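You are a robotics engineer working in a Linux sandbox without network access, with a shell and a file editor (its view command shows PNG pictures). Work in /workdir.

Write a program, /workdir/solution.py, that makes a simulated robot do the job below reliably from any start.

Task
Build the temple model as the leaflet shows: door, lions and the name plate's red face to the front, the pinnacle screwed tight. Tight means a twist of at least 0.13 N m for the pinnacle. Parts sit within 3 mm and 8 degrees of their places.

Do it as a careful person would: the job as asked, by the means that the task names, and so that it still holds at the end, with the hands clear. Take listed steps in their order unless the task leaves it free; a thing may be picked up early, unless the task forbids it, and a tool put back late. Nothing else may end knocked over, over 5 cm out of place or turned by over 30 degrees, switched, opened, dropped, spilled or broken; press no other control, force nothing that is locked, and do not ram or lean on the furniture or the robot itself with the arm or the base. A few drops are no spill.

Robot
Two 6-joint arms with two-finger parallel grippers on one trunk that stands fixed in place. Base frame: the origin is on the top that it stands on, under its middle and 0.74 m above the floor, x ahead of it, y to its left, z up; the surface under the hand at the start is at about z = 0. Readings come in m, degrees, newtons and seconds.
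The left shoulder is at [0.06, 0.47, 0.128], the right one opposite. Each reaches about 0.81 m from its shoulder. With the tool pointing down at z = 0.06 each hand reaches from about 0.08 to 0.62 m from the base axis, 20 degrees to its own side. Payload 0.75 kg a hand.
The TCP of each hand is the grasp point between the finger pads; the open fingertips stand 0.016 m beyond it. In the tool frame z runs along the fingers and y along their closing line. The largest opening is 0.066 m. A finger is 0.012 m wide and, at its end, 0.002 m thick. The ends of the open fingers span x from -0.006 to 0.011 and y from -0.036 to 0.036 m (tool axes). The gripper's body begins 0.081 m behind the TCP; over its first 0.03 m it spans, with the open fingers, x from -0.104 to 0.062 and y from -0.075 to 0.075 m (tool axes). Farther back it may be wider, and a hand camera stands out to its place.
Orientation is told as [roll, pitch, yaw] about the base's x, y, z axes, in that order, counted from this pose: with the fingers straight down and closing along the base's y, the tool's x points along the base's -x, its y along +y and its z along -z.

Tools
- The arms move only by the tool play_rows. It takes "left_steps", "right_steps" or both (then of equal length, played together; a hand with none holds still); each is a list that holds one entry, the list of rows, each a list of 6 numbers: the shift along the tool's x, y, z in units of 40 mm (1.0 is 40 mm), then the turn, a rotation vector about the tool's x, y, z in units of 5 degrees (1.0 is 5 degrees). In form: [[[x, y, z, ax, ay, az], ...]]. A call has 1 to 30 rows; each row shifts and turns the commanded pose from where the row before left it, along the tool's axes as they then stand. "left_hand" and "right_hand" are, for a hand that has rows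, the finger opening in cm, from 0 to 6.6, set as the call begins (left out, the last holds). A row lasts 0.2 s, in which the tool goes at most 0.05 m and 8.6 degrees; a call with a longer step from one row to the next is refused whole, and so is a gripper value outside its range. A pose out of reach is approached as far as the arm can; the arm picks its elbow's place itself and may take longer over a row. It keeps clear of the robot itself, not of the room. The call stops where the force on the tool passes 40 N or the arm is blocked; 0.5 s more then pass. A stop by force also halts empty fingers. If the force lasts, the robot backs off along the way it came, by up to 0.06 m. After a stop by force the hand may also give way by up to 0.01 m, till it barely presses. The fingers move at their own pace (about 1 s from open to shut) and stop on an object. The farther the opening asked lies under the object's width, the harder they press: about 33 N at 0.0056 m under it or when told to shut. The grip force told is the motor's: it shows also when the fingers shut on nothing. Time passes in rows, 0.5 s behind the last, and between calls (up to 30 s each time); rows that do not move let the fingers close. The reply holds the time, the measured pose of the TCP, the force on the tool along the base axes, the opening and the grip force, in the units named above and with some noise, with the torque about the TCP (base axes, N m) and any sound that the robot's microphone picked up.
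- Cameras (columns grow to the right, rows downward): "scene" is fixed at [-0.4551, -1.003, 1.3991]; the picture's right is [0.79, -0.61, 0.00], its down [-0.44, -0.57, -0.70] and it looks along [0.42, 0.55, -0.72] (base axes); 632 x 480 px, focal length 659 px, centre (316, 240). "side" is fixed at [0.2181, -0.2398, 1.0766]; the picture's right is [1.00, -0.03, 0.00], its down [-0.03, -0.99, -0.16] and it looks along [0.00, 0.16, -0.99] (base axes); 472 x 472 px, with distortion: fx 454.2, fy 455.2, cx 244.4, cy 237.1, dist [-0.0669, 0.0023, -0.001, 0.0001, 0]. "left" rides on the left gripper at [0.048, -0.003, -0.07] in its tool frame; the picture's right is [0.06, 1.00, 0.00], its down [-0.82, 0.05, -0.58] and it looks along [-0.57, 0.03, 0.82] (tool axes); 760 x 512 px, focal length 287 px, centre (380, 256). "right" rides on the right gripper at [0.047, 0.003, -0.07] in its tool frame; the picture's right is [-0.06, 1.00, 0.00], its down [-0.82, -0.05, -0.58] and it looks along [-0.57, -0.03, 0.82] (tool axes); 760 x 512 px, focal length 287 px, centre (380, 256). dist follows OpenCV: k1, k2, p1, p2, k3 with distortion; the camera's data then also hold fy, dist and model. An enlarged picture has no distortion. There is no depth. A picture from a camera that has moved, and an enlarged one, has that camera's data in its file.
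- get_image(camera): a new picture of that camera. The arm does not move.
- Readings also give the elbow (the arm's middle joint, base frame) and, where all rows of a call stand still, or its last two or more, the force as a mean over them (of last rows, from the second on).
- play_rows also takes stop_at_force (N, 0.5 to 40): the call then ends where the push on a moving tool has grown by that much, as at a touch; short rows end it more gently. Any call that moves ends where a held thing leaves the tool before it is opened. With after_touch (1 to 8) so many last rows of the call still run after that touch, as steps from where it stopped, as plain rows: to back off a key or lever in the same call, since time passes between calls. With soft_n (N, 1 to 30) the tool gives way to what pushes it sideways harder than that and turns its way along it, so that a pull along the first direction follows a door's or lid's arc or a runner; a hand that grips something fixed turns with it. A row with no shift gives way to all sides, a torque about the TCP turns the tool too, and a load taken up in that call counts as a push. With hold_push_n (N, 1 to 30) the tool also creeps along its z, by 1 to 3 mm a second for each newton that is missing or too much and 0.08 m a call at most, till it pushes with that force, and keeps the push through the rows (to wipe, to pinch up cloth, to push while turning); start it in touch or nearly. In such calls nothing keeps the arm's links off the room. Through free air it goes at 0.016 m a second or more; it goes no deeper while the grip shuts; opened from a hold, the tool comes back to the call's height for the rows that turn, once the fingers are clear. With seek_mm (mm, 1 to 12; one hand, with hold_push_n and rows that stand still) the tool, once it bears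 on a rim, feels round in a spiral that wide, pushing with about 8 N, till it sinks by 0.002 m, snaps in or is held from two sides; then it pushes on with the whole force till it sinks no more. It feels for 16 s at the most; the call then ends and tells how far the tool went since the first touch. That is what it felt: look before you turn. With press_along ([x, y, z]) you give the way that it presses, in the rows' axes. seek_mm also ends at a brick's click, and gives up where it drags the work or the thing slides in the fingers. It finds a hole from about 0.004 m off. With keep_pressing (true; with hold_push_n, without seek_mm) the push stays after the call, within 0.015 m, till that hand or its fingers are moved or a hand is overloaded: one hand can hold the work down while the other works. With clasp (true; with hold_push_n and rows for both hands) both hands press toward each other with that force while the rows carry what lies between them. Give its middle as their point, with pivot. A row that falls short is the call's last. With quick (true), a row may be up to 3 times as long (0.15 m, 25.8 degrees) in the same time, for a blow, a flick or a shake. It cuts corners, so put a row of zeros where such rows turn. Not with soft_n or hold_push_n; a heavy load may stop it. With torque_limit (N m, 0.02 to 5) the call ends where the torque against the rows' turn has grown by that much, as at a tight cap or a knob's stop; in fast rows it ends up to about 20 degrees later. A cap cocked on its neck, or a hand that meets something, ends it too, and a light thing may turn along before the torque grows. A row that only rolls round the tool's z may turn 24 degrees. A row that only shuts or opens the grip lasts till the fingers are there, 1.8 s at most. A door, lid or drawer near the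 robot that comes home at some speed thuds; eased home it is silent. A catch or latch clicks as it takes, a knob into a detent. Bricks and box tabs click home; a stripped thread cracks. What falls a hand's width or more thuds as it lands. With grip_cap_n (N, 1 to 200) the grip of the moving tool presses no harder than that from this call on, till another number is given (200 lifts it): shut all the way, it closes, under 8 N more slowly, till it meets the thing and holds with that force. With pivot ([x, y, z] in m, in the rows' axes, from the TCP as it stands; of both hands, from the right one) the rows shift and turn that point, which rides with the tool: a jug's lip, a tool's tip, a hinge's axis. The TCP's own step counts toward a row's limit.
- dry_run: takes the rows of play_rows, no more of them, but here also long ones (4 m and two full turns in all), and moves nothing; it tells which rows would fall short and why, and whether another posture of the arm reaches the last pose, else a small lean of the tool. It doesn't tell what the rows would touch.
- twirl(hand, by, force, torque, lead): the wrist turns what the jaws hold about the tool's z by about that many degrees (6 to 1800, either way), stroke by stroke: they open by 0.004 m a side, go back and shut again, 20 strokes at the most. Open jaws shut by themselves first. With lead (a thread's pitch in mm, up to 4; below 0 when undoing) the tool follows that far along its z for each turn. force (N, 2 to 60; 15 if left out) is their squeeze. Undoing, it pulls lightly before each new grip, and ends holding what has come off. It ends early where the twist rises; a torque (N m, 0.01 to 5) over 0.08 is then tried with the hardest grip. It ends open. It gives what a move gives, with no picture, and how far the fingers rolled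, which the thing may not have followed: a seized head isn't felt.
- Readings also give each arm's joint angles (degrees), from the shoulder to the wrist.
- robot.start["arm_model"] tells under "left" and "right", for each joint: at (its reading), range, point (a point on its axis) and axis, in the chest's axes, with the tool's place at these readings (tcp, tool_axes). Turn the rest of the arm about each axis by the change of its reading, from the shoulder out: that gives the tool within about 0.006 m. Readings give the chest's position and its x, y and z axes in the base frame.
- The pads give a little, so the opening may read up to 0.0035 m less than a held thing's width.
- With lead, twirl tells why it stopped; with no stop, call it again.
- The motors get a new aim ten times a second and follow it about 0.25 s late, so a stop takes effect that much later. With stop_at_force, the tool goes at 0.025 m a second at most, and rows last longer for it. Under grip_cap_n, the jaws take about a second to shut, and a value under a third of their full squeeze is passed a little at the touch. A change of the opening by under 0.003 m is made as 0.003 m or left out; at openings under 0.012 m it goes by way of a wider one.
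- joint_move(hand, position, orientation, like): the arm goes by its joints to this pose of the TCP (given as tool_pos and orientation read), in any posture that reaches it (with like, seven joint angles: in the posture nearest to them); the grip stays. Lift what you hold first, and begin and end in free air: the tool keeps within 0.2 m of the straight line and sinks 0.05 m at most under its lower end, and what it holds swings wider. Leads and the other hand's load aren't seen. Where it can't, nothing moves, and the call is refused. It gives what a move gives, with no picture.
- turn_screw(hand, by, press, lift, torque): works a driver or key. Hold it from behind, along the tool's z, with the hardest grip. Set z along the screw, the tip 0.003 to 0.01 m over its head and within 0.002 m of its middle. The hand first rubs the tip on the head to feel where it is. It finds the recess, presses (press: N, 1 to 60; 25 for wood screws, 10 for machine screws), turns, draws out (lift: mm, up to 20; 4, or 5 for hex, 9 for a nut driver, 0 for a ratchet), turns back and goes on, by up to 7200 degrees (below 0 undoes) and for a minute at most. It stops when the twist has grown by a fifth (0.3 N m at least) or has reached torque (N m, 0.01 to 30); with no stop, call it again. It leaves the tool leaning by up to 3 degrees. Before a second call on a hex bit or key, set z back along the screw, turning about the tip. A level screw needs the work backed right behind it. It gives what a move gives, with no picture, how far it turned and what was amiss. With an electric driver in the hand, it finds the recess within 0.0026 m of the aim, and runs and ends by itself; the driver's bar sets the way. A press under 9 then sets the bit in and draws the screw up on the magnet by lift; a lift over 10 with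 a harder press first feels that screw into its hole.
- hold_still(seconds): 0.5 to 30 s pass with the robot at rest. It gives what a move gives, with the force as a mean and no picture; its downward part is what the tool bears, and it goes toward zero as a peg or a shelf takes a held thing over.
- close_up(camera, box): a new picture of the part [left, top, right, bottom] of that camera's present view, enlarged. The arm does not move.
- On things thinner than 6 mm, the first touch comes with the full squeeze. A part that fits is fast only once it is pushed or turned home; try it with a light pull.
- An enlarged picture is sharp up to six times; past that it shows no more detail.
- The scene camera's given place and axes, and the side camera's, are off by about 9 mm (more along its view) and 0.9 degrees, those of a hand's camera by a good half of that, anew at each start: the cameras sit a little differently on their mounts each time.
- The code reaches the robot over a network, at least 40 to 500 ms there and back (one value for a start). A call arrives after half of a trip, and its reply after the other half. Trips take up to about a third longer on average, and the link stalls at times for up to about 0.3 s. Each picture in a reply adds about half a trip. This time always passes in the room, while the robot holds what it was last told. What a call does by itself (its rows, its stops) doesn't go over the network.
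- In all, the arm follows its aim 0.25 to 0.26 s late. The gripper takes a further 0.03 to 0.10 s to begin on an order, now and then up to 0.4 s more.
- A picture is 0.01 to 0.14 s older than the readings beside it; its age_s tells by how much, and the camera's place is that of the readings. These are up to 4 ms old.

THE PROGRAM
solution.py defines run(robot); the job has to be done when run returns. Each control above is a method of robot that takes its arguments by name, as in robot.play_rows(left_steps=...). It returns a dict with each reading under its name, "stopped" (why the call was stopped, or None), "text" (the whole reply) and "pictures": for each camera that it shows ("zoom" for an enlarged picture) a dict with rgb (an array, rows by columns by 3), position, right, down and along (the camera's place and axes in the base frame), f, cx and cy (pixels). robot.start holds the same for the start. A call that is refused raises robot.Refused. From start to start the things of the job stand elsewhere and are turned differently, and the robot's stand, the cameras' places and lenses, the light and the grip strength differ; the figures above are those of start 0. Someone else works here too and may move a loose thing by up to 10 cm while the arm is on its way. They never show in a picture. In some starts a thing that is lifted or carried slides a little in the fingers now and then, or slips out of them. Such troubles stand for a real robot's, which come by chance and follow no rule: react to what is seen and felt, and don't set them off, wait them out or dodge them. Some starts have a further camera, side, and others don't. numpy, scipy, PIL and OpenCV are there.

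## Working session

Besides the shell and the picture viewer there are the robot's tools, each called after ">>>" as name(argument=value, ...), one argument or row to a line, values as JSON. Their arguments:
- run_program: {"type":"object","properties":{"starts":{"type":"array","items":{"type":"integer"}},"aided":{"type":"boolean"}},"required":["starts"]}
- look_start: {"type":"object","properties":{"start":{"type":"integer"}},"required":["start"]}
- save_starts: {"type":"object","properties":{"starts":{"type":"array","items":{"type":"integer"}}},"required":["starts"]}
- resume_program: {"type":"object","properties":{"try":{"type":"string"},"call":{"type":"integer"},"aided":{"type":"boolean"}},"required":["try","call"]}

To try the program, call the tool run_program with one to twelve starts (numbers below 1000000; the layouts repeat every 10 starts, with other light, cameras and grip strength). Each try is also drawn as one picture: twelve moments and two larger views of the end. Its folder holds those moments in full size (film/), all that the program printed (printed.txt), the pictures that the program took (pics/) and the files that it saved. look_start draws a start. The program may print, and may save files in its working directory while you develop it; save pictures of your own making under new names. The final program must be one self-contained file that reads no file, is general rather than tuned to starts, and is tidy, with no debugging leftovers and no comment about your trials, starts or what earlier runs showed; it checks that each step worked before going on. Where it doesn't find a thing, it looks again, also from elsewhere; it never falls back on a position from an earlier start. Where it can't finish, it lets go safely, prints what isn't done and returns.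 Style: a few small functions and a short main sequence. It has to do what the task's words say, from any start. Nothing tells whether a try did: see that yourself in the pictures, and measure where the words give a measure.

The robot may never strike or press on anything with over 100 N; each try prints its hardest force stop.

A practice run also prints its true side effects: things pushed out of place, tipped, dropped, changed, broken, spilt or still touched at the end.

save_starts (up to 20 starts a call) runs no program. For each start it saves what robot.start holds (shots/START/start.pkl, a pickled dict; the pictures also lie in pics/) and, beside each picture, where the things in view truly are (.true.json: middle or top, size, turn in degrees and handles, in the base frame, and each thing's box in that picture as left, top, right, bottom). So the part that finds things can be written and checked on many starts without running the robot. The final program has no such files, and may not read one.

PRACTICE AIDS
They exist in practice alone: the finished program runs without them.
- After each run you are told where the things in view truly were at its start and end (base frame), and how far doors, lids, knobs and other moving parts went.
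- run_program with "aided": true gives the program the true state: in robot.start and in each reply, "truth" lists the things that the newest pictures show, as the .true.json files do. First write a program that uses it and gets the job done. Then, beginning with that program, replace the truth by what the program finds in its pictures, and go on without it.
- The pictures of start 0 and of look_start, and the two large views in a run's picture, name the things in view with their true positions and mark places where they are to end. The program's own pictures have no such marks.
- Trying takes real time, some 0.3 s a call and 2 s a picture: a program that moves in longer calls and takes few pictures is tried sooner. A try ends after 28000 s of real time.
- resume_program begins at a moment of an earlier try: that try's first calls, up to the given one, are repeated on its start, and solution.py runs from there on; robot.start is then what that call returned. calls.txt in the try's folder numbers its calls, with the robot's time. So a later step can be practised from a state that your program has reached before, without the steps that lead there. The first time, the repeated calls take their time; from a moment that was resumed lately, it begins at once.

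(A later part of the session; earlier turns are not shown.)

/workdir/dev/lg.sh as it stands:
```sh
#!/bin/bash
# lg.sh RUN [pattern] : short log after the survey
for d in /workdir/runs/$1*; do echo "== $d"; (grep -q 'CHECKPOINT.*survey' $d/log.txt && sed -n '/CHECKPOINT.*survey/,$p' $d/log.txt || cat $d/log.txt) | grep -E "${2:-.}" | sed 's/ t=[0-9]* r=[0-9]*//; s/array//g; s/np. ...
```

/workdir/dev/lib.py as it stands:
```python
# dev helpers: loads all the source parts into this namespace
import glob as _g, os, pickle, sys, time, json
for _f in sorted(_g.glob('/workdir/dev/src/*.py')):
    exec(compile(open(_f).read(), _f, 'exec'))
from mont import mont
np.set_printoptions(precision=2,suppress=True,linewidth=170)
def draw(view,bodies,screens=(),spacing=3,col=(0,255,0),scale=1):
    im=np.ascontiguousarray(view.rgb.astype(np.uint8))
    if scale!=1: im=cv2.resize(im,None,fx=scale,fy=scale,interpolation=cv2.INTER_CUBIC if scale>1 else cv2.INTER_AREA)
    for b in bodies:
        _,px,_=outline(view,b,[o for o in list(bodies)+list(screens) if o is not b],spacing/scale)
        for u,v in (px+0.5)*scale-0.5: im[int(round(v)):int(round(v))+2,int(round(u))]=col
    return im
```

```bash
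cd /workdir/dev && ./lg.sh 026 "ERR|enter|MOVED|INSPECT|is_at|TRUTH|PLAN|LOOKED|hunt|PRINT|STOPPED" 200 | head -150
```

```text
== /workdir/runs/026_start43
[77] ERR 0
[77] PLAN plate [591. -8. 5.] ('left', 'lean', 35, 35, 'rock', -7, ([ 0., 39., 31.]), ([ 224., -150., 9.]), True)
[115] enter [ 0.61 1.77 -9.91] F [-2.2, 4.0, 4.8]
[133] MOVED base [ 324.25 -148.69 -0. ] -0.5283147480350499
[133] MOVED plate [ 223.75 -147.77 9. ] -0.5283147480350499
[137] hunt inspect plate 3 1.30 [ 223.7 -147.5 22.6] 0 2
[137] INSPECT 44 plate True m=0.70 [ 222.1 -147.7 24. ] 0 5 truth [('name ', [0.228, -0.148, 0.024], -90.0, 0)]
[137] is_at True [-1.66 0.11 -0.03] [ 4.82 -0.11] [-0.4 0.06 29.92]
[137] TRUTH [('name ', [0.228, -0.148, 0.024], -90.0, 0), ('templ', [0.328, -0.149, 0.033], -90.0, 0)]
[137] ERR 1.5
[137] PLAN plate [ 224. -148. 9.] ('right', 'lean', 0, 0, 'rock', 0, ([-0., -3., 32.]), ([ 224., -148., 9.]), True)
[160] enter [ 0.23 -0.95 -5.93] F [2.0, 1.6, 3.8]
[181] hunt inspect plate 3 1.26 [ 222.1 -148.5 22.7] -1 6
[181] INSPECT 52 plate True m=0.82 [ 223.3 -149.4 23.6] 0 0 truth [('name ', [0.227, -0.149, 0.024], -90.0, 0)]
[181] is_at True [-0.27 -1.41 -0.38] [ 0.48 -0.09] [-0.13 -1.44 29.61]
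[181] TRUTH [('name ', [0.227, -0.149, 0.024], -90.0, 0), ('templ', [0.328, -0.149, 0.033], -90.0, 0)]
[181] ERR -1.5
[181] PLAN plate [ 224. -148. 9.] ('right', 'lean', 0, 0, 'rock', 0, ([-0., -3., 32.]), ([ 224., -148., 9.]), True)
[204] enter [ 0.13 -0.65 -6.52] F [0.8, 0.3, 6.2]
[221] hunt inspect plate 3 1.25 [ 224. -149. 22.2] 61 180
[221] INSPECT 61 plate True m=0.65 [ 223.4 -148. 21.7] 180 1 truth [('name ', [0.228, -0.148, 0.024], -90.0, 0)]
[221] is_at True [-0.23 0.15 -2.34] [ 0.98 -0.24] [-0.04 0.08 27.66]
[221] TRUTH [('name ', [0.228, -0.148, 0.024], -90.0, 0), ('templ', [0.328, -0.149, 0.033], -90.0, 0)]
[221] ERR 0
[221] PLAN plate [ 224. -148. 9.] ('right', 'lean', 0, 0, 'rock', 0, ([-0., -3., 32.]), ([ 224., -148., 9.]), True)
[242] enter [ 0.17 -1.98 -7.54] F [0.9, 1.1, 4.1]
[261] hunt inspect plate 3 1.26 [ 225.5 -147.1 23.6] -1 3
[261] INSPECT 70 plate True m=0.81 [ 224.4 -147.9 23.9] 0 0 truth [('name ', [0.228, -0.148, 0.024], -90.0, 0)]
[261] is_at True [ 0.81 0.45 -0.07] [ 0.27 -0.19] [ 0.87 0.4 29.93]
[261] TRUTH [('name ', [0.228, -0.148, 0.024], -90.0, 0), ('templ', [0.328, -0.149, 0.033], -90.0, 0)]
[261] ERR 0
[261] PLAN plate [ 224. -148. 9.] ('right', 'lean', 0, 0, 'rock', 0, ([-0., -3., 32.]), ([ 224., -148., 9.]), True)
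[291] enter [-0.98 -1.53 -6.31] F [-2.1, -3.6, 5.7]
[310] hunt inspect plate 3 1.32 [ 222.5 -148.8 22.5] -1 5
[310] INSPECT 78 plate True m=0.68 [ 223. -149.2 22. ] 0 4 truth [('name ', [0.227, -0.149, 0.024], -90.0, 4)]
[310] is_at True [-0.56 -0.7 -2.03] [-4.26 -0.12] [-1.67 -0.74 27.93]
[310] TRUTH [('name ', [0.227, -0.149, 0.024], -90.0, 4), ('templ', [0.328, -0.149, 0.033], -90.0, 0)]
== /workdir/runs/026_start44
[126] ERR 0
[126] PLAN plate [524. 36. 5.] ('left', 'lean', 25, 25, 'rock', -14, ([ 0., 7., 32.]), ([ 230., -149., 9.]), True)
[149] enter [ 0.37 -1.41 -4.86] F [1.0, -4.9, 7.1]
[170] hunt inspect plate 3 1.26 [ 228.6 -150.4 23. ] 1 1
[170] INSPECT 70 plate True m=0.72 [ 228.8 -149.5 23.9] 1 2 truth [('name ', [0.228, -0.15, 0.024], -90.0, 0)]
[170] is_at True [-0.99 -0.07 -0.14] [ 2.19 -0.15] [-0.41 -0.11 29.85]
[170] TRUTH [('name ', [0.228, -0.15, 0.024], -90.0, 0), ('templ', [0.328, -0.15, 0.033], -90.0, 0)]
[170] ERR 1.5
[170] PLAN plate [ 230. -149. 9.] ('right', 'lean', 0, 0, 'rock', 0, ([-0., -3., 32.]), ([ 230., -149., 9.]), True)
[197] enter [-0.32 -1.38 -7.39] F [0.7, 1.0, 4.7]
[215] hunt inspect plate 3 1.17 [ 230.9 -151.3 24.5] 1 4
[215] INSPECT 79 plate True m=0.71 [ 230.5 -151.8 24. ] 0 1 truth [('name ', [0.229, -0.151, 0.024], -90.0, 0)]
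[215] is_at True [ 0.19 -2.17 -0.03] [ 1.25 -0.23] [ 0.5 -2.23 29.97]
[215] TRUTH [('name ', [0.229, -0.151, 0.024], -90.0, 0), ('templ', [0.328, -0.15, 0.033], -90.0, 0)]
[215] ERR -1.5
[215] PLAN plate [ 230. -150. 9.] ('right', 'lean', 0, 0, 'rock', 0, ([ 0., 3., 32.]), ([ 230., -150., 9.]), True)
[242] enter [-0.03 -0.98 -5.86] F [-0.6, 0.0, 2.8]
[261] hunt inspect plate 3 1.38 [ 230.5 -148.4 21.6] 0 4
[261] INSPECT 88 plate True m=0.63 [ 230.8 -148.7 21.2] 0 2 truth [('name ', [0.229, -0.149, 0.024], -90.0, 0)]
[261] is_at True [ 0.7 0.6 -2.8] [ 2.14 -0.03] [ 1.26 0.59 27.19]
[261] TRUTH [('name ', [0.229, -0.149, 0.024], -90.0, 0), ('templ', [0.329, -0.15, 0.033], -90.0, 0)]
[261] ERR 0
[261] PLAN plate [ 230. -149. 9.] ('right', 'lean', 0, 0, 'rock', 0, ([-0., -3., 32.]), ([ 230., -149., 9.]), True)
[271] STOPPED play_rows stopped in row 5 (right hand): the held thing left the tool; the commanded pose is now the measured one
[272] PRINT the plate slipped out of the fingers
[288] hunt look_for plate 8 1.37 [ 230.9 -150.1 22.8] 0 2
[292] hunt inspect plate 2 1.24 [ 230.5 -149.8 21.9] 1 4
[292] INSPECT 92 plate True m=0.75 [ 229.8 -149.3 22.4] 1 2 truth [('name ', [0.228, -0.15, 0.024], -90.0, 0)]
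[292] LOOKED_FOR plate [ 232. -150. 36.] found [ 230. -149. 7.] 1 2 truth [('name ', [0.228, -0.15, 0.024], -90.0, 0)]
[292] PLAN plate [ 230. -149. 7.] ('right', 'lean', 2, 0, 'rock', 0, ([-0., -3., 32.]), ([ 230., -149., 9.]), True)
[313] enter [ 0.2 1.28 -4.38] F [1.3, 2.8, 8.9]
[336] hunt inspect plate 3 1.18 [ 234.6 -150.7 24.7] 1 6
[336] INSPECT 102 plate True m=0.78 [ 232.7 -150.2 23.9] 0 5 truth [('name ', [0.23, -0.151, 0.024], -90.0, 8)]
[336] is_at False [ 2.72 -0.68 -0.11] [4.8 0.04] [ 3.97 -0.69 29.83]
[336] PLAN plate [ 231. -150. 9.] ('right', 'lean', 5, 0, 'rock', 0, ([-0., -3., 32.]), ([ 230., -149., 9.]), True)
[360] enter [-0.42 1.17 -4.41] F [2.2, 3.5, 7.8]
[378] hunt inspect plate 3 1.36 [ 229.3 -149.6 22.4] 0 5
[378] INSPECT 111 plate True m=0.62 [ 229.6 -150.2 22.3] 0 4 truth [('name ', [0.228, -0.151, 0.024], -90.0, 3)]
[378] is_at True [-0.34 -0.73 -1.72] [-4.16 0.14] [-1.43 -0.69 28.24]
[378] TRUTH [('name ', [0.228, -0.151, 0.024], -90.0, 3), ('templ', [0.329, -0.15, 0.033], -90.0, 0)]
[378] ERR 0
[378] PLAN plate [ 230. -149. 9.] ('right', 'lean', 0, 0, 'rock', 0, ([-0., -3., 32.]), ([ 230., -149., 9.]), True)
[405] enter [-1.03 -1.65 -7.29] F [1.1, 2.5, 4.9]
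[422] hunt inspect plate 3 1.21 [ 230.1 -150.9 21.6] 0 7
[422] INSPECT 120 plate True m=0.70 [ 230.7 -150.6 22.1] 0 2 truth [('name ', [0.228, -0.151, 0.024], -90.0, 0)]
[422] is_at True [ 0.51 -0.99 -1.95] [-2.12 -0.06] [-0.05 -1.01 28.04]
[422] TRUTH [('name ', [0.228, -0.151, 0.024], -90.0, 0), ('templ', [0.329, -0.15, 0.033], -90.0, 0)]
== /workdir/runs/026_start47
[78] ERR 0
[78] PLAN plate [528. 175. 5.] ('left', 'lean', 0, 0, 'rock', 0, ([-0., -3., 32.]), ([231., -52., 9.]), True)
[107] enter [ 0.61 0.06 -8. ] F [-2.3, 5.2, 5.2]
[128] hunt inspect plate 3 1.27 [231. -53.4 21.6] 0 7
[128] INSPECT 42 plate True m=0.68 [231.5 -52.9 23.6] 0 1 truth [('name ', [0.228, -0.051, 0.024], -90.0, 0)]
[128] is_at True [ 0.79 -0.71 -0.38] [-0.71 -0.63] [ 0.6 -0.88 29.61]
[128] TRUTH [('name ', [0.228, -0.051, 0.024], -90.0, 0), ('templ', [0.329, -0.05, 0.033], -90.0, 0)]
[128] ERR 1.5
[128] PLAN plate [231. -52. 9.] ('left', 'lean', 0, 0, 'rock', 0, ([-0., -3., 32.]), ([231., -52., 9.]), True)
[160] enter [-0.02 -0.02 -8.06] F [2.8, -13.2, 7.9]
[183] MOVED base [331.38 -52.91 0. ] 0.22178840292606347
[183] MOVED plate [230.88 -53.3 9. ] 0.2217884029260635
[188] hunt inspect plate 3 1.24 [231.4 -53.1 21.8] 0 5
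[188] INSPECT 51 plate True m=0.66 [231. -53.9 21.3] 0 0 truth [('name ', [0.228, -0.052, 0.024], -90.0, 0)]
[188] is_at True [ 0.15 -0.6 -2.65] [-0.38 -0.21] [ 0.05 -0.66 27.35]
[188] TRUTH [('name ', [0.228, -0.052, 0.024], -90.0, 0), ('templ', [0.329, -0.051, 0.033], -90.0, 0)]
[188] ERR -1.5
[188] PLAN plate [231. -53. 9.] ('left', 'lean', 0, 0, 'rock', 0, ([-0., -3., 32.]), ([231., -53., 9.]), True)
[215] enter [-0.2 0.55 -6.97] F [0.5, -2.3, 3.8]
[235] hunt inspect plate 3 1.24 [230.7 -53.9 22.1] 0 7
[235] INSPECT 60 plate True m=0.71 [230.4 -54.4 22.4] 0 2 truth [('name ', [0.228, -0.052, 0.024], -89.0, 0)]
[235] is_at True [-0.23 -1.18 -1.56] [-2. -0.19] [-0.76 -1.23 28.44]
[235] TRUTH [('name ', [0.228, -0.052, 0.024], -89.0, 0), ('templ', [0.329, -0.051, 0.033], -90.0, 0)]
[235] ERR 0
[235] PLAN plate [231. -53. 9.] ('left', 'lean', 0, 0, 'rock', 0, ([-0., -3., 32.]), ([231., -53., 9.]), True)
[260] enter [ 0.42 2.39 -8.62] F [2.7, -5.2, 7.2]
[287] hunt inspect plate 3 1.19 [230.8 -53.8 21.2] 0 7
[287] INSPECT 69 plate True m=0.64 [231. -53.4 21.4] 0 0 truth [('name ', [0.229, -0.052, 0.024], -90.0, 0)]
[287] is_at True [ 0.47 -0.28 -2.6 ] [ 0.25 -0.13] [ 0.54 -0.32 27.4 ]
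[287] TRUTH [('name ', [0.229, -0.052, 0.024], -90.0, 0), ('templ', [0.329, -0.051, 0.033], -90.0, 0)]
[287] ERR 0
[287] PLAN plate [231. -53. 9.] ('left', 'lean', 0, 0, 'rock', 0, ([-0., -3., 32.]), ([231., -53., 9.]), True)
[317] enter [ 0.07 0.25 -7.63] F [-1.0, 3.1, 5.3]
[342] hunt inspect plate 3 1.19 [229.9 -55.5 22.9] 1 5
[342] INSPECT 78 plate True m=0.72 [231.2 -55. 23.7] 1 1 truth [('name ', [0.229, -0.053, 0.024], -89.0, 0)]
[342] is_at True [ 0.72 -1.71 -0.31] [-0.79 -0.05] [ 0.51 -1.73 29.69]
[342] TRUTH [('name ', [0.229, -0.053, 0.024], -89.0, 0), ('templ', [0.329, -0.052, 0.033], -89.0, 0)]
```

```bash
cd /workdir/dev && wc -l src/*.py && cat src/k_build.py
```

```text
   184 src/a_geometry.py
   146 src/b_models.py
   166 src/c_vision.py
    79 src/d_kin.py
   196 src/e_arm.py
   128 src/f_scene.py
   148 src/g_plan.py
   139 src/h_search.py
   108 src/h_stray.py
    81 src/i_work.py
   275 src/j_survey.py
   317 src/k_build.py
   100 src/l_screw.py
    27 src/m_main.py
  2094 total


# ---------------------------------------------------------------- taking and setting down

ROUGH = inv(np.diag([1.3, 1.3, 1.5, 2 * DEG, 2 * DEG, 2.5 * DEG]))
FINE = inv(np.diag([0.4, 0.4, 2.5, 1.3 * DEG, 1.3 * DEG, 1 * DEG]))
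ENTERED, LIGHT = 3.5, 5
SEATED = doubt((0.7, 0.7, 0.4), (0.3, 0.3, 2))


def held_pose(arm):
    return arm.tool() @ arm.load.T


def holding(arm, T):
    """The tool's pose that brings the held part to this pose."""
    return T @ inv(arm.load.T)


def look_at_load(arm, covariance):
    """Measures how the part sits in the fingers, where it may have slid and swung. Of the plate, only an edge shows."""
    points = apply(held_pose(arm), arm.load.shape.points)
    view = arm.snap(np.vstack([points, points - 12 * UP]), 12)
    tool, shape = arm.tool(view.q), arm.load.shape
    view.blind, seen = view.blind[:1], Body(shape, tool @ arm.load.T)
    if arm.load.kind is PLATE:
        match = refit([view], seen, [], doubt((0.1, 1, 0.1), (1.5, 0.1, 1.5), tool[:3, :3]), 5, 0.55)
    else:
        swings = [tool @ swung(PADS, angle * DEG) @ arm.load.T for angle in range(-35, 36, 2)]
        slides = grid(15, 1)[:, [0, 2, 1]] @ tool[:3, :3].T - 10 * UP
        slid = Body(shape, search([view], shape, swings, slides, 1.2)[1])
        matches = refit([view], seen, [], covariance, 5, 0.55), refit([view], slid, [], in_fingers(arm, 1, 2), 3, 0.55) - 0.04
        match, seen = max(matches), (seen, slid)[np.argmax(matches)]
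    if match > 0.4:
        arm.load.T = inv(tool) @ seen.T


def check_hold(arm):
    """Looks at the held part, which has to be taken anew if the pads are far from where they took it."""
    look_at_load(arm, in_fingers(arm, 1, 2))
    slip = gap(arm.load.T @ inv(arm.load.taken) @ pose(PADS), pose(PADS))
    if norm(slip[:3]) > 7 or norm(slip[3:]) > 12 * DEG or abs(arm.width - arm.load.width) > 1.2:
        raise Trouble('the %s has slid in the fingers' % arm.load.kind.name)


def in_fingers(arm, slide, swing):
    tool = arm.tool()
    return doubt((slide, 0.5, slide), (0.7, swing, 0.7), tool[:3, :3], held_pose(arm)[:3, 3] - apply(tool, PADS))


def take(scene, body, move):
    """Looks at a part from above its grasp, takes it and lifts it; False if it wasn't as it was thought to be."""
    arm, grasp, width = move.arm, move.rock @ move.grasp, move.width
    go(scene, arm, arm.solve(backed(body.T @ grasp, standoff(body.kind) + 20)))
    if not sight(scene, arm, body, 10, 6):
        return False
    T = body.T @ grasp
    arm.follow(arm.line(backed(T, 8)), 14, **{arm.hand + '_hand': min(width + 14, OPEN) / 10})
    arm.settle(backed(T, 8), PADS, ROUGH / 1.5)
    arm.follow(arm.line(T), 6)
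    arm.settle(T, PADS, ROUGH)
    arm.grip(0)
    if abs(arm.width + 1.2 - width) > min(3.5, width / 2):
        withdraw(arm, body.kind, width + 14)
        return False
    scene.things.remove(body)
    arm.load = Body(body.shape, inv(arm.tool()) @ body.T @ move.rock, body.kind)
    look_at_load(arm, doubt((1.5, 1.5, 0.15), (0.7, 0.7, 2)))
    arm.load.width, arm.load.taken = arm.width, arm.load.T
    arm.follow(arm.line(lifted(arm.tool(), 28)), 12)
    return True


def withdraw(arm, kind, opening):
    arm.grip(opening)
    arm.follow(arm.line(backed(arm.tool(), standoff(kind))), 12)


def let_go(arm):
    """Opens the fingers and backs off; returns where the part was left."""
    arm.relax()
    kind, T, arm.load = arm.load.kind, held_pose(arm), None
    withdraw(arm, kind, arm.width + 11)
    return T


def set_down(scene, arm, goal):
    """Stands the held part on the table."""
    kind = arm.load.kind
    go(scene, arm, arm.solve(holding(arm, lifted(goal, 25))))
    look_at_load(arm, in_fingers(arm, 1, 2))
    arm.follow(arm.line(holding(arm, lifted(goal, -2))), 7, free=False)
    T = let_go(arm)
    scene.add(kind, flat(*T[:2, 3], 0, yaw_of(T)) if T[2, 2] > 0.8 else T)


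def enter(arm, rim, lead=(0, 0, 0)):
    """One try at getting the part's leading point into its place from just above; returns where it came to rest, from the rim.

    The shoulder alone takes it past the rim, so that the other joints' friction holds the aim."""
    q, point = arm.solve(holding(arm, rim)), apply(arm.load.T, lead)
    arc = arm.chain.jacobian(q, point)[:, 1]
    sink, hover = np.eye(6)[1] / -arc[2], arm.tool(q + np.eye(6)[1] * 5.5 / arc[2])
    aside = pose(-7 * rim[:3, 0]) @ hover if arm.load.kind is STAIR else hover
    arm.follow([*arm.line(aside), arm.solve(hover)], 10)
    arm.settle(hover, point, FINE @ (np.eye(6) - np.outer(arc / arc[2] * (1, 1, 0, 1, 1, 1), np.eye(6)[2])))

    def rest():
        return apply(held_pose(arm), lead) - apply(rim, lead)

    inside = arm.q + sink * (rest()[2] + 4)
    give = 0.008 * norm((rim[:3, 3] - arm.chain.shoulder)[:2])
    deeper = arm.solve(holding(arm, lifted(rim, -give))) - q
    arm.follow([inside, inside + 0.85 * deeper], 7, free=False)
    if -ENTERED < rest()[2] < -0.7 and arm.load.kind is not PLATE:
        arm.follow([inside + 2.2 * deeper], 7, free=False)
    return rest()


def push_in(arm, goal):
    """Enters the part and pushes it home, stirring it if it catches; returns where it entered and whether it got there."""
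    rest = enter(arm, lifted(goal, arm.load.kind.goes_in))
    if rest[2] < -ENTERED:
        for x, y in [(1.2 * (arm.load.kind is STAIR), 0), (0, 2), (0, -2), (2, 0), (-2, 0)]:
            arm.follow(arm.line(holding(arm, goal @ flat(x, y, -5))), 5, free=False)
            if gap(held_pose(arm), goal)[2] < 2.4:
                return rest, True
    return rest, False


def rub(arm, goal):
    """Takes the part toward a pose with so light a grip that it slides in the fingers wherever it bears on something."""
    arm.relax()
    arm.grip(0, LIGHT)
    arm.follow(arm.line(holding(arm, goal)), 4, free=False)
    arm.relax()


def right_plate(arm):
    """Lets go, and stands the plate up in its slot's play: the fingertips close in on its top edge without taking it."""
    T = lifted(arm.tool(), 9)
    arm.grip(12)
    arm.follow(arm.line(T), 6)
    arm.settle(T, PADS, 2 * ROUGH)
    arm.grip(4.8)


def slot_in(arm, goal):
    """Squares the plate on the base, dips one corner into the slot, draws that to the slot's end and levels the plate."""
    stand = goal @ flat(-7, 0, SLOT_DEPTH)
    arm.follow(arm.line(holding(arm, lifted(stand, 12))), 10)
    rub(arm, lifted(stand, -1.5))
    arm.grip(0)
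    arm.follow(arm.line(holding(arm, lifted(stand, 9))), 7)
    look_at_load(arm, None)
    side = np.copysign(1, inv(arm.load.T)[1, 3])

    def dipped(beyond, height):
        return goal @ pose((0, side * (40 + beyond), height), rot((-side * 6 * DEG, 0, 0))) @ flat(0, -40 * side)

    rest = enter(arm, dipped(-5, SLOT_DEPTH), (0, 40 * side, 0))
    if rest[2] > -4.2:
        return rest, False
    arm.follow(arm.line(holding(arm, dipped(1.5, 1.5))), 3, free=False)
    rub(arm, goal @ flat(0, 1.5 * side, -2.5))
    right_plate(arm)
    return rest, True


def insert(scene, arm, anchor, offset):
    """Feels for the part's place, each time where it is likeliest."""
    kind = arm.load.kind
    guesses = RANDOM.normal(size=(500, 3)) * RANDOM.choice((0.6, 1.4), (500, 1))
    axes = scene.base.T[:3, :1] if kind is PLATE else np.eye(3)[:, :2]
    guesses, odds, aim = guesses @ axes @ axes.T, np.ones(500), np.zeros(3)
    near = norm(guesses[:, None] - guesses, axis=2) < 0.7
    for _ in range(10):
        check_hold(arm)
        if kind.shape.size[0] < 60:
            sight(scene, arm, anchor, 10 if anchor is scene.base else 3)
        rest, home = (slot_in if kind is PLATE else push_in)(arm, pose(aim) @ anchor.T @ offset)
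        if home:
            return
        odds *= 1 - 0.85 * (norm((guesses - aim - rest) @ axes, axis=1) < 0.7)
        aim = guesses[(near @ odds).argmax()]
        arm.follow(arm.line(holding(arm, lifted(anchor.T @ offset, kind.goes_in + 22))), 10)
    raise Trouble("the %s won't go into its place" % kind.name)


def table_poses(scene, body, rest, tilts=(0,)):
    """Poses in which the part may be left on the table for a while."""
    spots = free_spots(scene, body, np.array([280, np.clip(body.T[1, 3], -300, 100)]), 245)
    spots = spots[norm(spots - (body.T[:2, 3] + scene.base.T[:2, 3]) / 2, axis=1).argsort()][:120:min(4, len(spots) // 30 + 1)]
    tilted = [pose(UP * abs(np.sin(tilt * DEG)) * body.shape.size[0] / 2, rot((0, tilt * DEG, 0))) @ rest for tilt in tilts]
    return [flat(*spot, 0, turn * DEG) @ T for spot in spots for T in tilted for turn in range(0, body.kind.period(T), 30)]


def seat_of(scene, seat):
    """The thing that a seat lies on, and the seat in that thing's frame."""
    below = [body for body in scene.things if body.placed and body.kind.top and body.kind.turns]
    if seat[2, 3] < TERRACE_TOP or not below:
        return scene.base, seat
    anchor = max(below, key=lambda body: body.T[2, 3])
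    return anchor, inv(anchor.seat) @ seat


def next_move(scene, body, seat):
    """A part's next move, which is direct if it ends in the seat."""
    kind = body.kind
    seats = turns_of(seat, range(0, 360, 360 // (kind.turns or 12)))
    if body.upright:
        plan = plan_move(scene, body, [scene.base.T @ T for T in seats], kind.goes_in + 22, table_poses(scene, body, np.eye(4)))
    else:
        lying = pose(-body.T[:3, 3] * (1, 1, 0)) @ body.T
        plan = plan_move(scene, body, table_poses(scene, body, np.eye(4), (0, 18, -18)), 25, table_poses(scene, body, lying))
    if plan is None:
        raise Trouble("the %s can't be taken where it is" % kind.name)
    return plan._replace(direct=plan.direct and body.upright)


def carry(scene, body, seat):
    """Moves a part to its seat, or else to where it can be taken better; True if it is in its seat."""
    move = next_move(scene, body, seat)
    kind, arm, goal = body.kind, move.arm, move.goal
    seat = inv(scene.base.T) @ goal
    anchor, offset = seat_of(scene, seat)
    if move.direct and kind in TOWER and norm(gap(body.T, goal)[:2]) > 130:
        go(scene, arm, arm.solve(lifted(goal, kind.goes_in + 22) @ move.grasp))
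        sight(scene, arm, anchor, 8)
    if not take(scene, body, move):
        find_again(scene, body)
        return False
    if not move.direct:
        set_down(scene, arm, goal)
        return False
    go(scene, arm, arm.solve(holding(arm, lifted(anchor.T @ offset, kind.goes_in + 22))))
    insert(scene, arm, anchor, offset)
    let_go(arm)
    return check_seat(scene, arm, scene.add(kind, anchor.T @ offset, SEATED), seat)


def is_at(body, goal, ray):
    """Whether a part is at its goal; along the ray it is known less well. The plate is judged by its top edge."""
    if body.kind is PLATE:
        across, along, up = apply(inv(goal) @ body.T, [(0, -40, 30), (0, 40, 30)]).T
        return abs(across.mean()) < 2 and abs(along.mean()) < 4 and 26 < up.mean() < 32.3 and np.ptp(up) < 4
    miss, tilt = body.middle - apply(goal, body.shape.middle), body.T[:3, 2] @ goal[:3, :2]
    miss = (miss - 0.5 * ray * (ray @ miss)) * (0.7, 0.7, 1 if miss[2] > 0 else 0.5)
    return norm(miss) < 2.4 and norm(tilt) < 3 * DEG


def check_seat(scene, arm, body, seat):
    """Looks whether the part sits in its place, and more closely if it doesn't seem to."""
    view, body.placed = arm.snap(body.points, 12), True
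    seen = body.kind is not PLATE and measure(scene, view, body, 5, 0)
    if seen and is_at(seen, body.T, unit(seen.middle - view.T[:3, 3])):
        learn(scene, view, body, seen)
    else:
        sight(scene, arm, scene.base, 12, 3)
        goal, body = body.T, find_again(scene, body, view)
        if not is_at(body, goal, 0 * UP):
            return False
        scene.move(body, goal, SEATED)
    body.seat, body.placed = seat, True
    return True


def stand_down(scene, arm):
    """Stands the held part on a free place."""
    body = Body(arm.load.shape, held_pose(arm), arm.load.kind)
    moves = Moves(scene, body, table_poses(scene, body, np.eye(4)), 25)
    a, g = scene.arms.index(arm), norm(moves.grasps - inv(arm.load.T), axis=(1, 2)).argmin()
    while not moves.confirm(a, moves.cost[a, :, g].argmin(), g):
        pass
    set_down(scene, arm, moves.poses[moves.cost[a, :, g].argmin()])


def empty_hand(scene, arm):
    """Notes a part that has left the fingers as lost, and stands down one that hasn't."""
    if arm.emptied:
        scene.lost.append((arm.load.kind, held_pose(arm)[:3, 3]))
        arm.load = None
    if arm.load:
        stand_down(scene, arm)
    elif arm.width < 12:
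        arm.grip(25)


def recover(scene):
    """After a mishap: empties the hands, looks whether the base has moved, and looks for what is lost."""
    for arm in scene.arms:
        empty_hand(scene, arm)
    arm = by_nearness(scene, scene.base.middle)[0]
    if face(scene, arm, scene.base, 210):
        sight(scene, arm, scene.base, 25, 9)
    find_lost(scene)


def put_in(scene, kind, seat):
    """Gets a part of this kind into the seat."""
    troubles = collections.Counter()
    while max(troubles.values(), default=0) < 3:
        try:
            if troubles:
                recover(scene)
            for _ in range(5):
                loose = [body for body in scene.things if body.kind is kind and not body.placed]
                body = min(loose, key=lambda body: norm(body.middle - apply(scene.base.T, seat[:3, 3])))
                if kind in FRONTS and body.views:
                    find_front(scene, body)
                if carry(scene, body, seat):
                    return
            raise Trouble('the %s is still not in its place' % kind.name)
        except Trouble as trouble:
            print(trouble)
            troubles[str(trouble)] += 1
    raise Trouble('the %s is not in its place' % kind.name)
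```

```bash
cd /workdir/dev && cp -r src old/src_026 && cat main_dev.py && cat harness.py && cp main_dev.py ../solution.py
```

```text
import sys
sys.path.insert(0,'/workdir/dev')
exec(open('/workdir/dev/lib.py').read()); exec(open('/workdir/dev/harness.py').read())
def run(robot):
    robot=Counted(robot)
    try:
        scene=Scene([Arm(robot,h) for h in('left','right')])
        survey(scene); checkpoint(scene,'survey')
        for k,(kind,seat) in enumerate(STEPS):
            put_in(scene,kind,seat); checkpoint(scene,f'step {k} {kind.name}')
        screw_tight(scene); log('DONE')
    except Exception:
        import traceback; log(traceback.format_exc()); checkpoint(scene,'failed')
    clear_hands(scene)
# dev harness: logging, overlays, checkpoints.  exec'd after lib
import builtins
LOGF=open('log.txt','w'); N=[0]; T0=time.time(); NOW=[0]; PIC=[0]; U6=np.array([1,1,1,DEG,DEG,DEG])
def log(*a):
    print(f'[{N[0]} t={NOW[0]:.0f} r={time.time()-T0:.0f}]',*a,file=LOGF,flush=True)
class Counted:
    def __init__(s,r): s._r=r; s.start=r.start; s.Refused=r.Refused; s.truth={}
    def __getattr__(s,n):
        if n.startswith('_'): raise AttributeError(n)
        def call(**k):
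            N[0]+=1
            try: r=getattr(s._r,n)(**k)
            except s.Refused as e: log('REFUSED',n,e); raise
            NOW[0]=r.get('t',NOW[0])
            if r.get('stopped'): log('STOPPED',n,r['stopped'])
            if 'truth' in r: s.truth=r['truth']
            t=r.get('text','')
            for line in t.split('\n'):
                if any(w in line.lower() for w in('sound','heard','thud','click','crack')): log('TEXT',line)
            if n=='twirl' or k.get('seek_mm'): log('TEXT',t)
            return r
        return call
def wrap(owner,name,after):
    f=getattr(owner,name) if isinstance(owner,type) else owner[name]
    def g(*a,**k):
        n=N[0]; r=f(*a,**k); after(r,N[0]-n,*a,**k); return r
    setattr(owner,name,g) if isinstance(owner,type) else owner.__setitem__(name,g)
SAVE=[True]; KINDS=[BASE,STAIR,LION,STUPA,PLATE,*TOWER,BLOCK,LEAFLET]
def kname(body): return next((k.name for k in KINDS if k.shape is body.shape),'tips').replace(' ','_')
LAST={}
_refit=refit
def refit(views,body,screens,cov,*a):
    T=body.T; m=_refit(views,body,screens,cov,*a); view=views[0]
    if sys._getframe(1).f_code.co_name=='inspect': LAST.update(m=m,T=body.T)
    elif SAVE[0]:
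        PIC[0]+=1; name=kname(body); who=sys._getframe(1).f_code.co_name
        log(f'  fit {PIC[0]} {who} {name} {view.arm.hand} m={m:.2f}'+(f" s={LAST.pop('s'):.2f}" if 's' in LAST else ''),gap(body.T,T)/U6)
        cv2.imwrite(f'fit_{PIC[0]:03d}_{name}.jpg',draw(view,[body],screens,5)[...,::-1],[1,88])
    return m
wrap(globals(),'search',lambda r,n,*a,**k:LAST.update(s=r[0]))
wrap(globals(),'measure',lambda r,n,s,v,b,*a:log('  measure',kname(b),None if r is None else gap(r.T,b.T)/U6))
wrap(globals(),'find',lambda r,n,s,v,k,*a:log(' find',k.name,round(r[0],2),None if r[1] is None else (r[1][:3,3].round(),round(yaw_of(r[1])/DEG),round(np.arccos(min(1,r[1][2,2]))/DEG))))
wrap(globals(),'front_evidence',lambda r,n,s,b:log(' front',b.kind.name,r))
wrap(globals(),'calibrate',lambda r,n,s,a:log('CAL',a.hand,a.errors[:6]/DEG,a.errors[12:18]/U6,s.base.T[:3,3],yaw_of(s.base.T)/DEG))
wrap(globals(),'plan_move',lambda r,n,s,b,*a:log('PLAN',b.kind.name,b.T[:3,3].round(),r and (r.arm.hand,'lean',round(np.arccos(-(b.T@r.grasp)[2,2])/DEG),round(np.arccos(-(r.goal@r.grasp)[2,2])/DEG),'rock',round(rotvec(r.rock[:3,:3])[1]/DEG),r.grasp[:3,3].round(),r.goal[:3,3].round(),r.direct)))
wrap(globals(),'insert',lambda r,n,s,a,an,o:log(' down',gap(held_pose(a),an.T@o)/U6,a.reply[a.hand+'_wrist_force']))
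wrap(globals(),'check_seat',lambda r,n,s,a,b,g:log('SEAT',b.kind.name,r,tru(*[k for k in NAMES if NAMES[k] is b.kind],robot=a.robot)))
wrap(globals(),'is_at',lambda r,n,b,g,ray:log('  is_at',r,b.middle-apply(g,b.shape.middle),b.T[:3,2]@g[:3,:2]/DEG,apply(inv(g)@b.T,(0,0,30)) if b.kind is PLATE else ''))
wrap(Scene,'move',lambda r,n,s,b,T,c:sys._getframe(2).f_code.co_name=='sight' and log('  MOVED',b.kind.name,T[:3,3],yaw_of(T)/DEG))
wrap(Arm,'settle',lambda r,n,a,T,p,tol:(n or not r) and log('  settle',r,n,gap(T@pose(p),a.tool()@pose(p))/U6))
wrap(Arm,'grip',lambda r,n,a,w,*x,**k:log('  grip',round(w,1),'->',a.width,a.reply[a.hand+'_grasp_force']))
wrap(globals(),'rub',lambda r,n,a,*p:log(' rub',gap(held_pose(a),p[-1])/U6,a.width))
wrap(globals(),'enter',lambda r,n,a,*x,**k:log(' enter',r,'F',a.reply[a.hand+'_wrist_force']))
wrap(globals(),'go',lambda r,n,s,a,q,*x,**k:log('  go',a.hand,n,a.tool()[:3,3].round()))
wrap(globals(),'wind',lambda r,n,s,t:log(' wind',r,s.lean,np.array(t[-n:]),gap(s.arm.tool()@pose(PINCH),pose(s.point))[:3],tru('pinnacle','small roof',robot=s.arm.robot)))
def tru(*names,robot): return [(t['name'][:5],t['centre'],t['yaw'],t['tilt']) for t in robot.truth if t['name'] in names]
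def print(*a,**k):
    if k: return builtins.print(*a,**k)
    log('PRINT',*a); builtins.print(*a)
class Pk(pickle.Pickler):
    def persistent_id(s,o):
        if isinstance(o,Counted): return ('robot',0)
        if isinstance(o,View) and not hasattr(o,'saving'):
            if not hasattr(o,'file'):
                o.file=os.path.abspath(f'view_{id(o)}.png'); cv2.imwrite(o.file,o.rgb)
            return ('view',(o.file,o.f,o.centre,o.size,o.q,o.arm.hand,o.riders))
        for i,k in enumerate(KINDS):
            if o is k: return ('kind',i)
            if o is k.shape: return ('shape',i)
    def reducer_override(s,o):
        if isinstance(o,type) and globals().get(o.__name__) is o and o.__module__ in(__name__,'builtins','lib'): return (eval,('__import__("builtins").DEVNS["%s"]'%o.__name__,))
        return NotImplemented
import builtins; builtins.DEVNS=globals()
def checkpoint(obj,tag=''):
    with open(f'ck_{N[0]}.pkl','wb') as f: Pk(f).dump(obj)
    log('CHECKPOINT',N[0],tag)
def restore(path,robot):
    class Up(pickle.Unpickler):
        def persistent_load(s,p):
            if p[0]=='view':
                if p[1][0] not in vs:
                    v=vs[p[1][0]]=View.__new__(View); v.file,v.f,v.centre,v.size,v.q,v.arm,v.riders=p[1]; v.rgb=cv2.imread(v.file)
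                return vs[p[1][0]]
            return robot if p[0]=='robot' else (KINDS+[LEAFLET])[p[1]] if p[0]=="kind" else (KINDS+[LEAFLET])[p[1]].shape
    vs={}; N[0]=int(path.split('_')[-1][:-4]); S=Up(open(path,'rb')).load()
    for v in vs.values(): v.arm=S.arms[v.arm=='right']; v.refresh()
    return S
NAMES={'temple base':BASE,'stair':STAIR,'guardian lion':LION,'little stupa':STUPA,'name plate':PLATE,'slotted block':BLOCK,'leaflet':LEAFLET,**{k.name:k for k in TOWER}}
def truthT(t):
    k=NAMES[t['name']]
    return flat(t['centre'][0]*1000,t['centre'][1]*1000,5*(k is PLATE),(t['yaw']+90)*DEG)
def _lost(r,n,scene,kind,near):
    log('LOOKED_FOR',kind.name,near.round(),'found',r.T[:3,3].round(),round(yaw_of(r.T)/DEG),round(np.arccos(min(1,r.T[2,2]))/DEG),'truth',tru(*[k for k in NAMES if NAMES[k] is kind],robot=scene.arms[0].robot))
wrap(globals(),'look_for',_lost)
def desc(kind,T): return apply(T,kind.shape.middle).round(1),round(yaw_of(T)/DEG),round(np.arccos(np.clip(T[2,2],-1,1))/DEG)
def _hunted(r,n,views,shape,poses,known):
    kind=next(k for k in KINDS if k.shape is shape); who=sys._getframe(2).f_code.co_name; LAST['hunt']=views,r[1],known
    log('  hunt',who,kind.name,len(views),f'{r[0]:.2f}',*desc(kind,r[1]))
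wrap(globals(),'hunt',_hunted)
def _insp(r,n,scene,kind,T,*a):
    views,H,known=LAST['hunt']; H=LAST.pop('T',H); PIC[0]+=1
    log(' INSPECT',PIC[0],kind.name,bool(r),f"m={LAST.pop('m',0):.2f}",*desc(kind,H),'truth',tru(*[k for k in NAMES if NAMES[k] is kind],robot=scene.arms[0].robot))
    for i,v in enumerate(views): cv2.imwrite(f'fit_{PIC[0]:03d}_insp{i}.jpg',draw(v,[Body(kind.shape,H)],[b for b in known if b is not r],5)[...,::-1],[1,88])
wrap(globals(),'inspect',_insp)
_lal=look_at_load
def look_at_load(arm,cov):
    T=held_pose(arm); _lal(arm,cov); d=gap(held_pose(arm),T)/U6
    log('  LOAD' if np.abs(d).max()<2 else '  SLID',arm.load.kind.name,d)
PLAYS=[]; _play=Arm.play
def _p(a,aims,**k):
    q0,aim0=a.q,a.aim; r=_play(a,aims,**k); f=sys._getframe(1)
    rec=dict(n=N[0],hand=a.hand,who=f.f_code.co_name,free=f.f_locals.get('free'),q0=q0,aim0=aim0,aims=np.array(aims),q=a.q,ok=r,load=a.load and a.load.kind.name,lev=a.chain.levers(a.q))
    with open('plays.pkl','ab') as o: pickle.dump(rec,o)
    extra=[l for l in a.reply['text'].split('\n') if not l.startswith(('t:','left_','right_','chest','truth'))]
    if extra and extra!=LAST.get('extra') and 'all' not in extra[0][:40]: log('EXTRA',str(extra)[:300])
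    LAST['extra']=extra
    return r
Arm.play=_p
_lal2=look_at_load
def look_at_load(arm,cov):
    T=arm.load.T; _snap=arm.snap; got=[]
    arm.snap=lambda *a:got.append(_snap(*a)) or got[0]
    try: _lal2(arm,cov)
    finally: del arm.snap
    v=got[0]; cv2.imwrite(f'load_{N[0]}.jpg',v.rgb,[1,97])
    with open('loads.pkl','ab') as o: pickle.dump(dict(n=N[0],kind=arm.load.kind.name,f=v.f,centre=v.centre,cam=v.T,tool=arm.tool(v.q),width=arm.width,before=T,after=arm.load.T,cov=cov,table=arm.table,truth=[t for t in arm.robot.truth if NAMES.get(t['name']) is arm.load.kind]),o)
```

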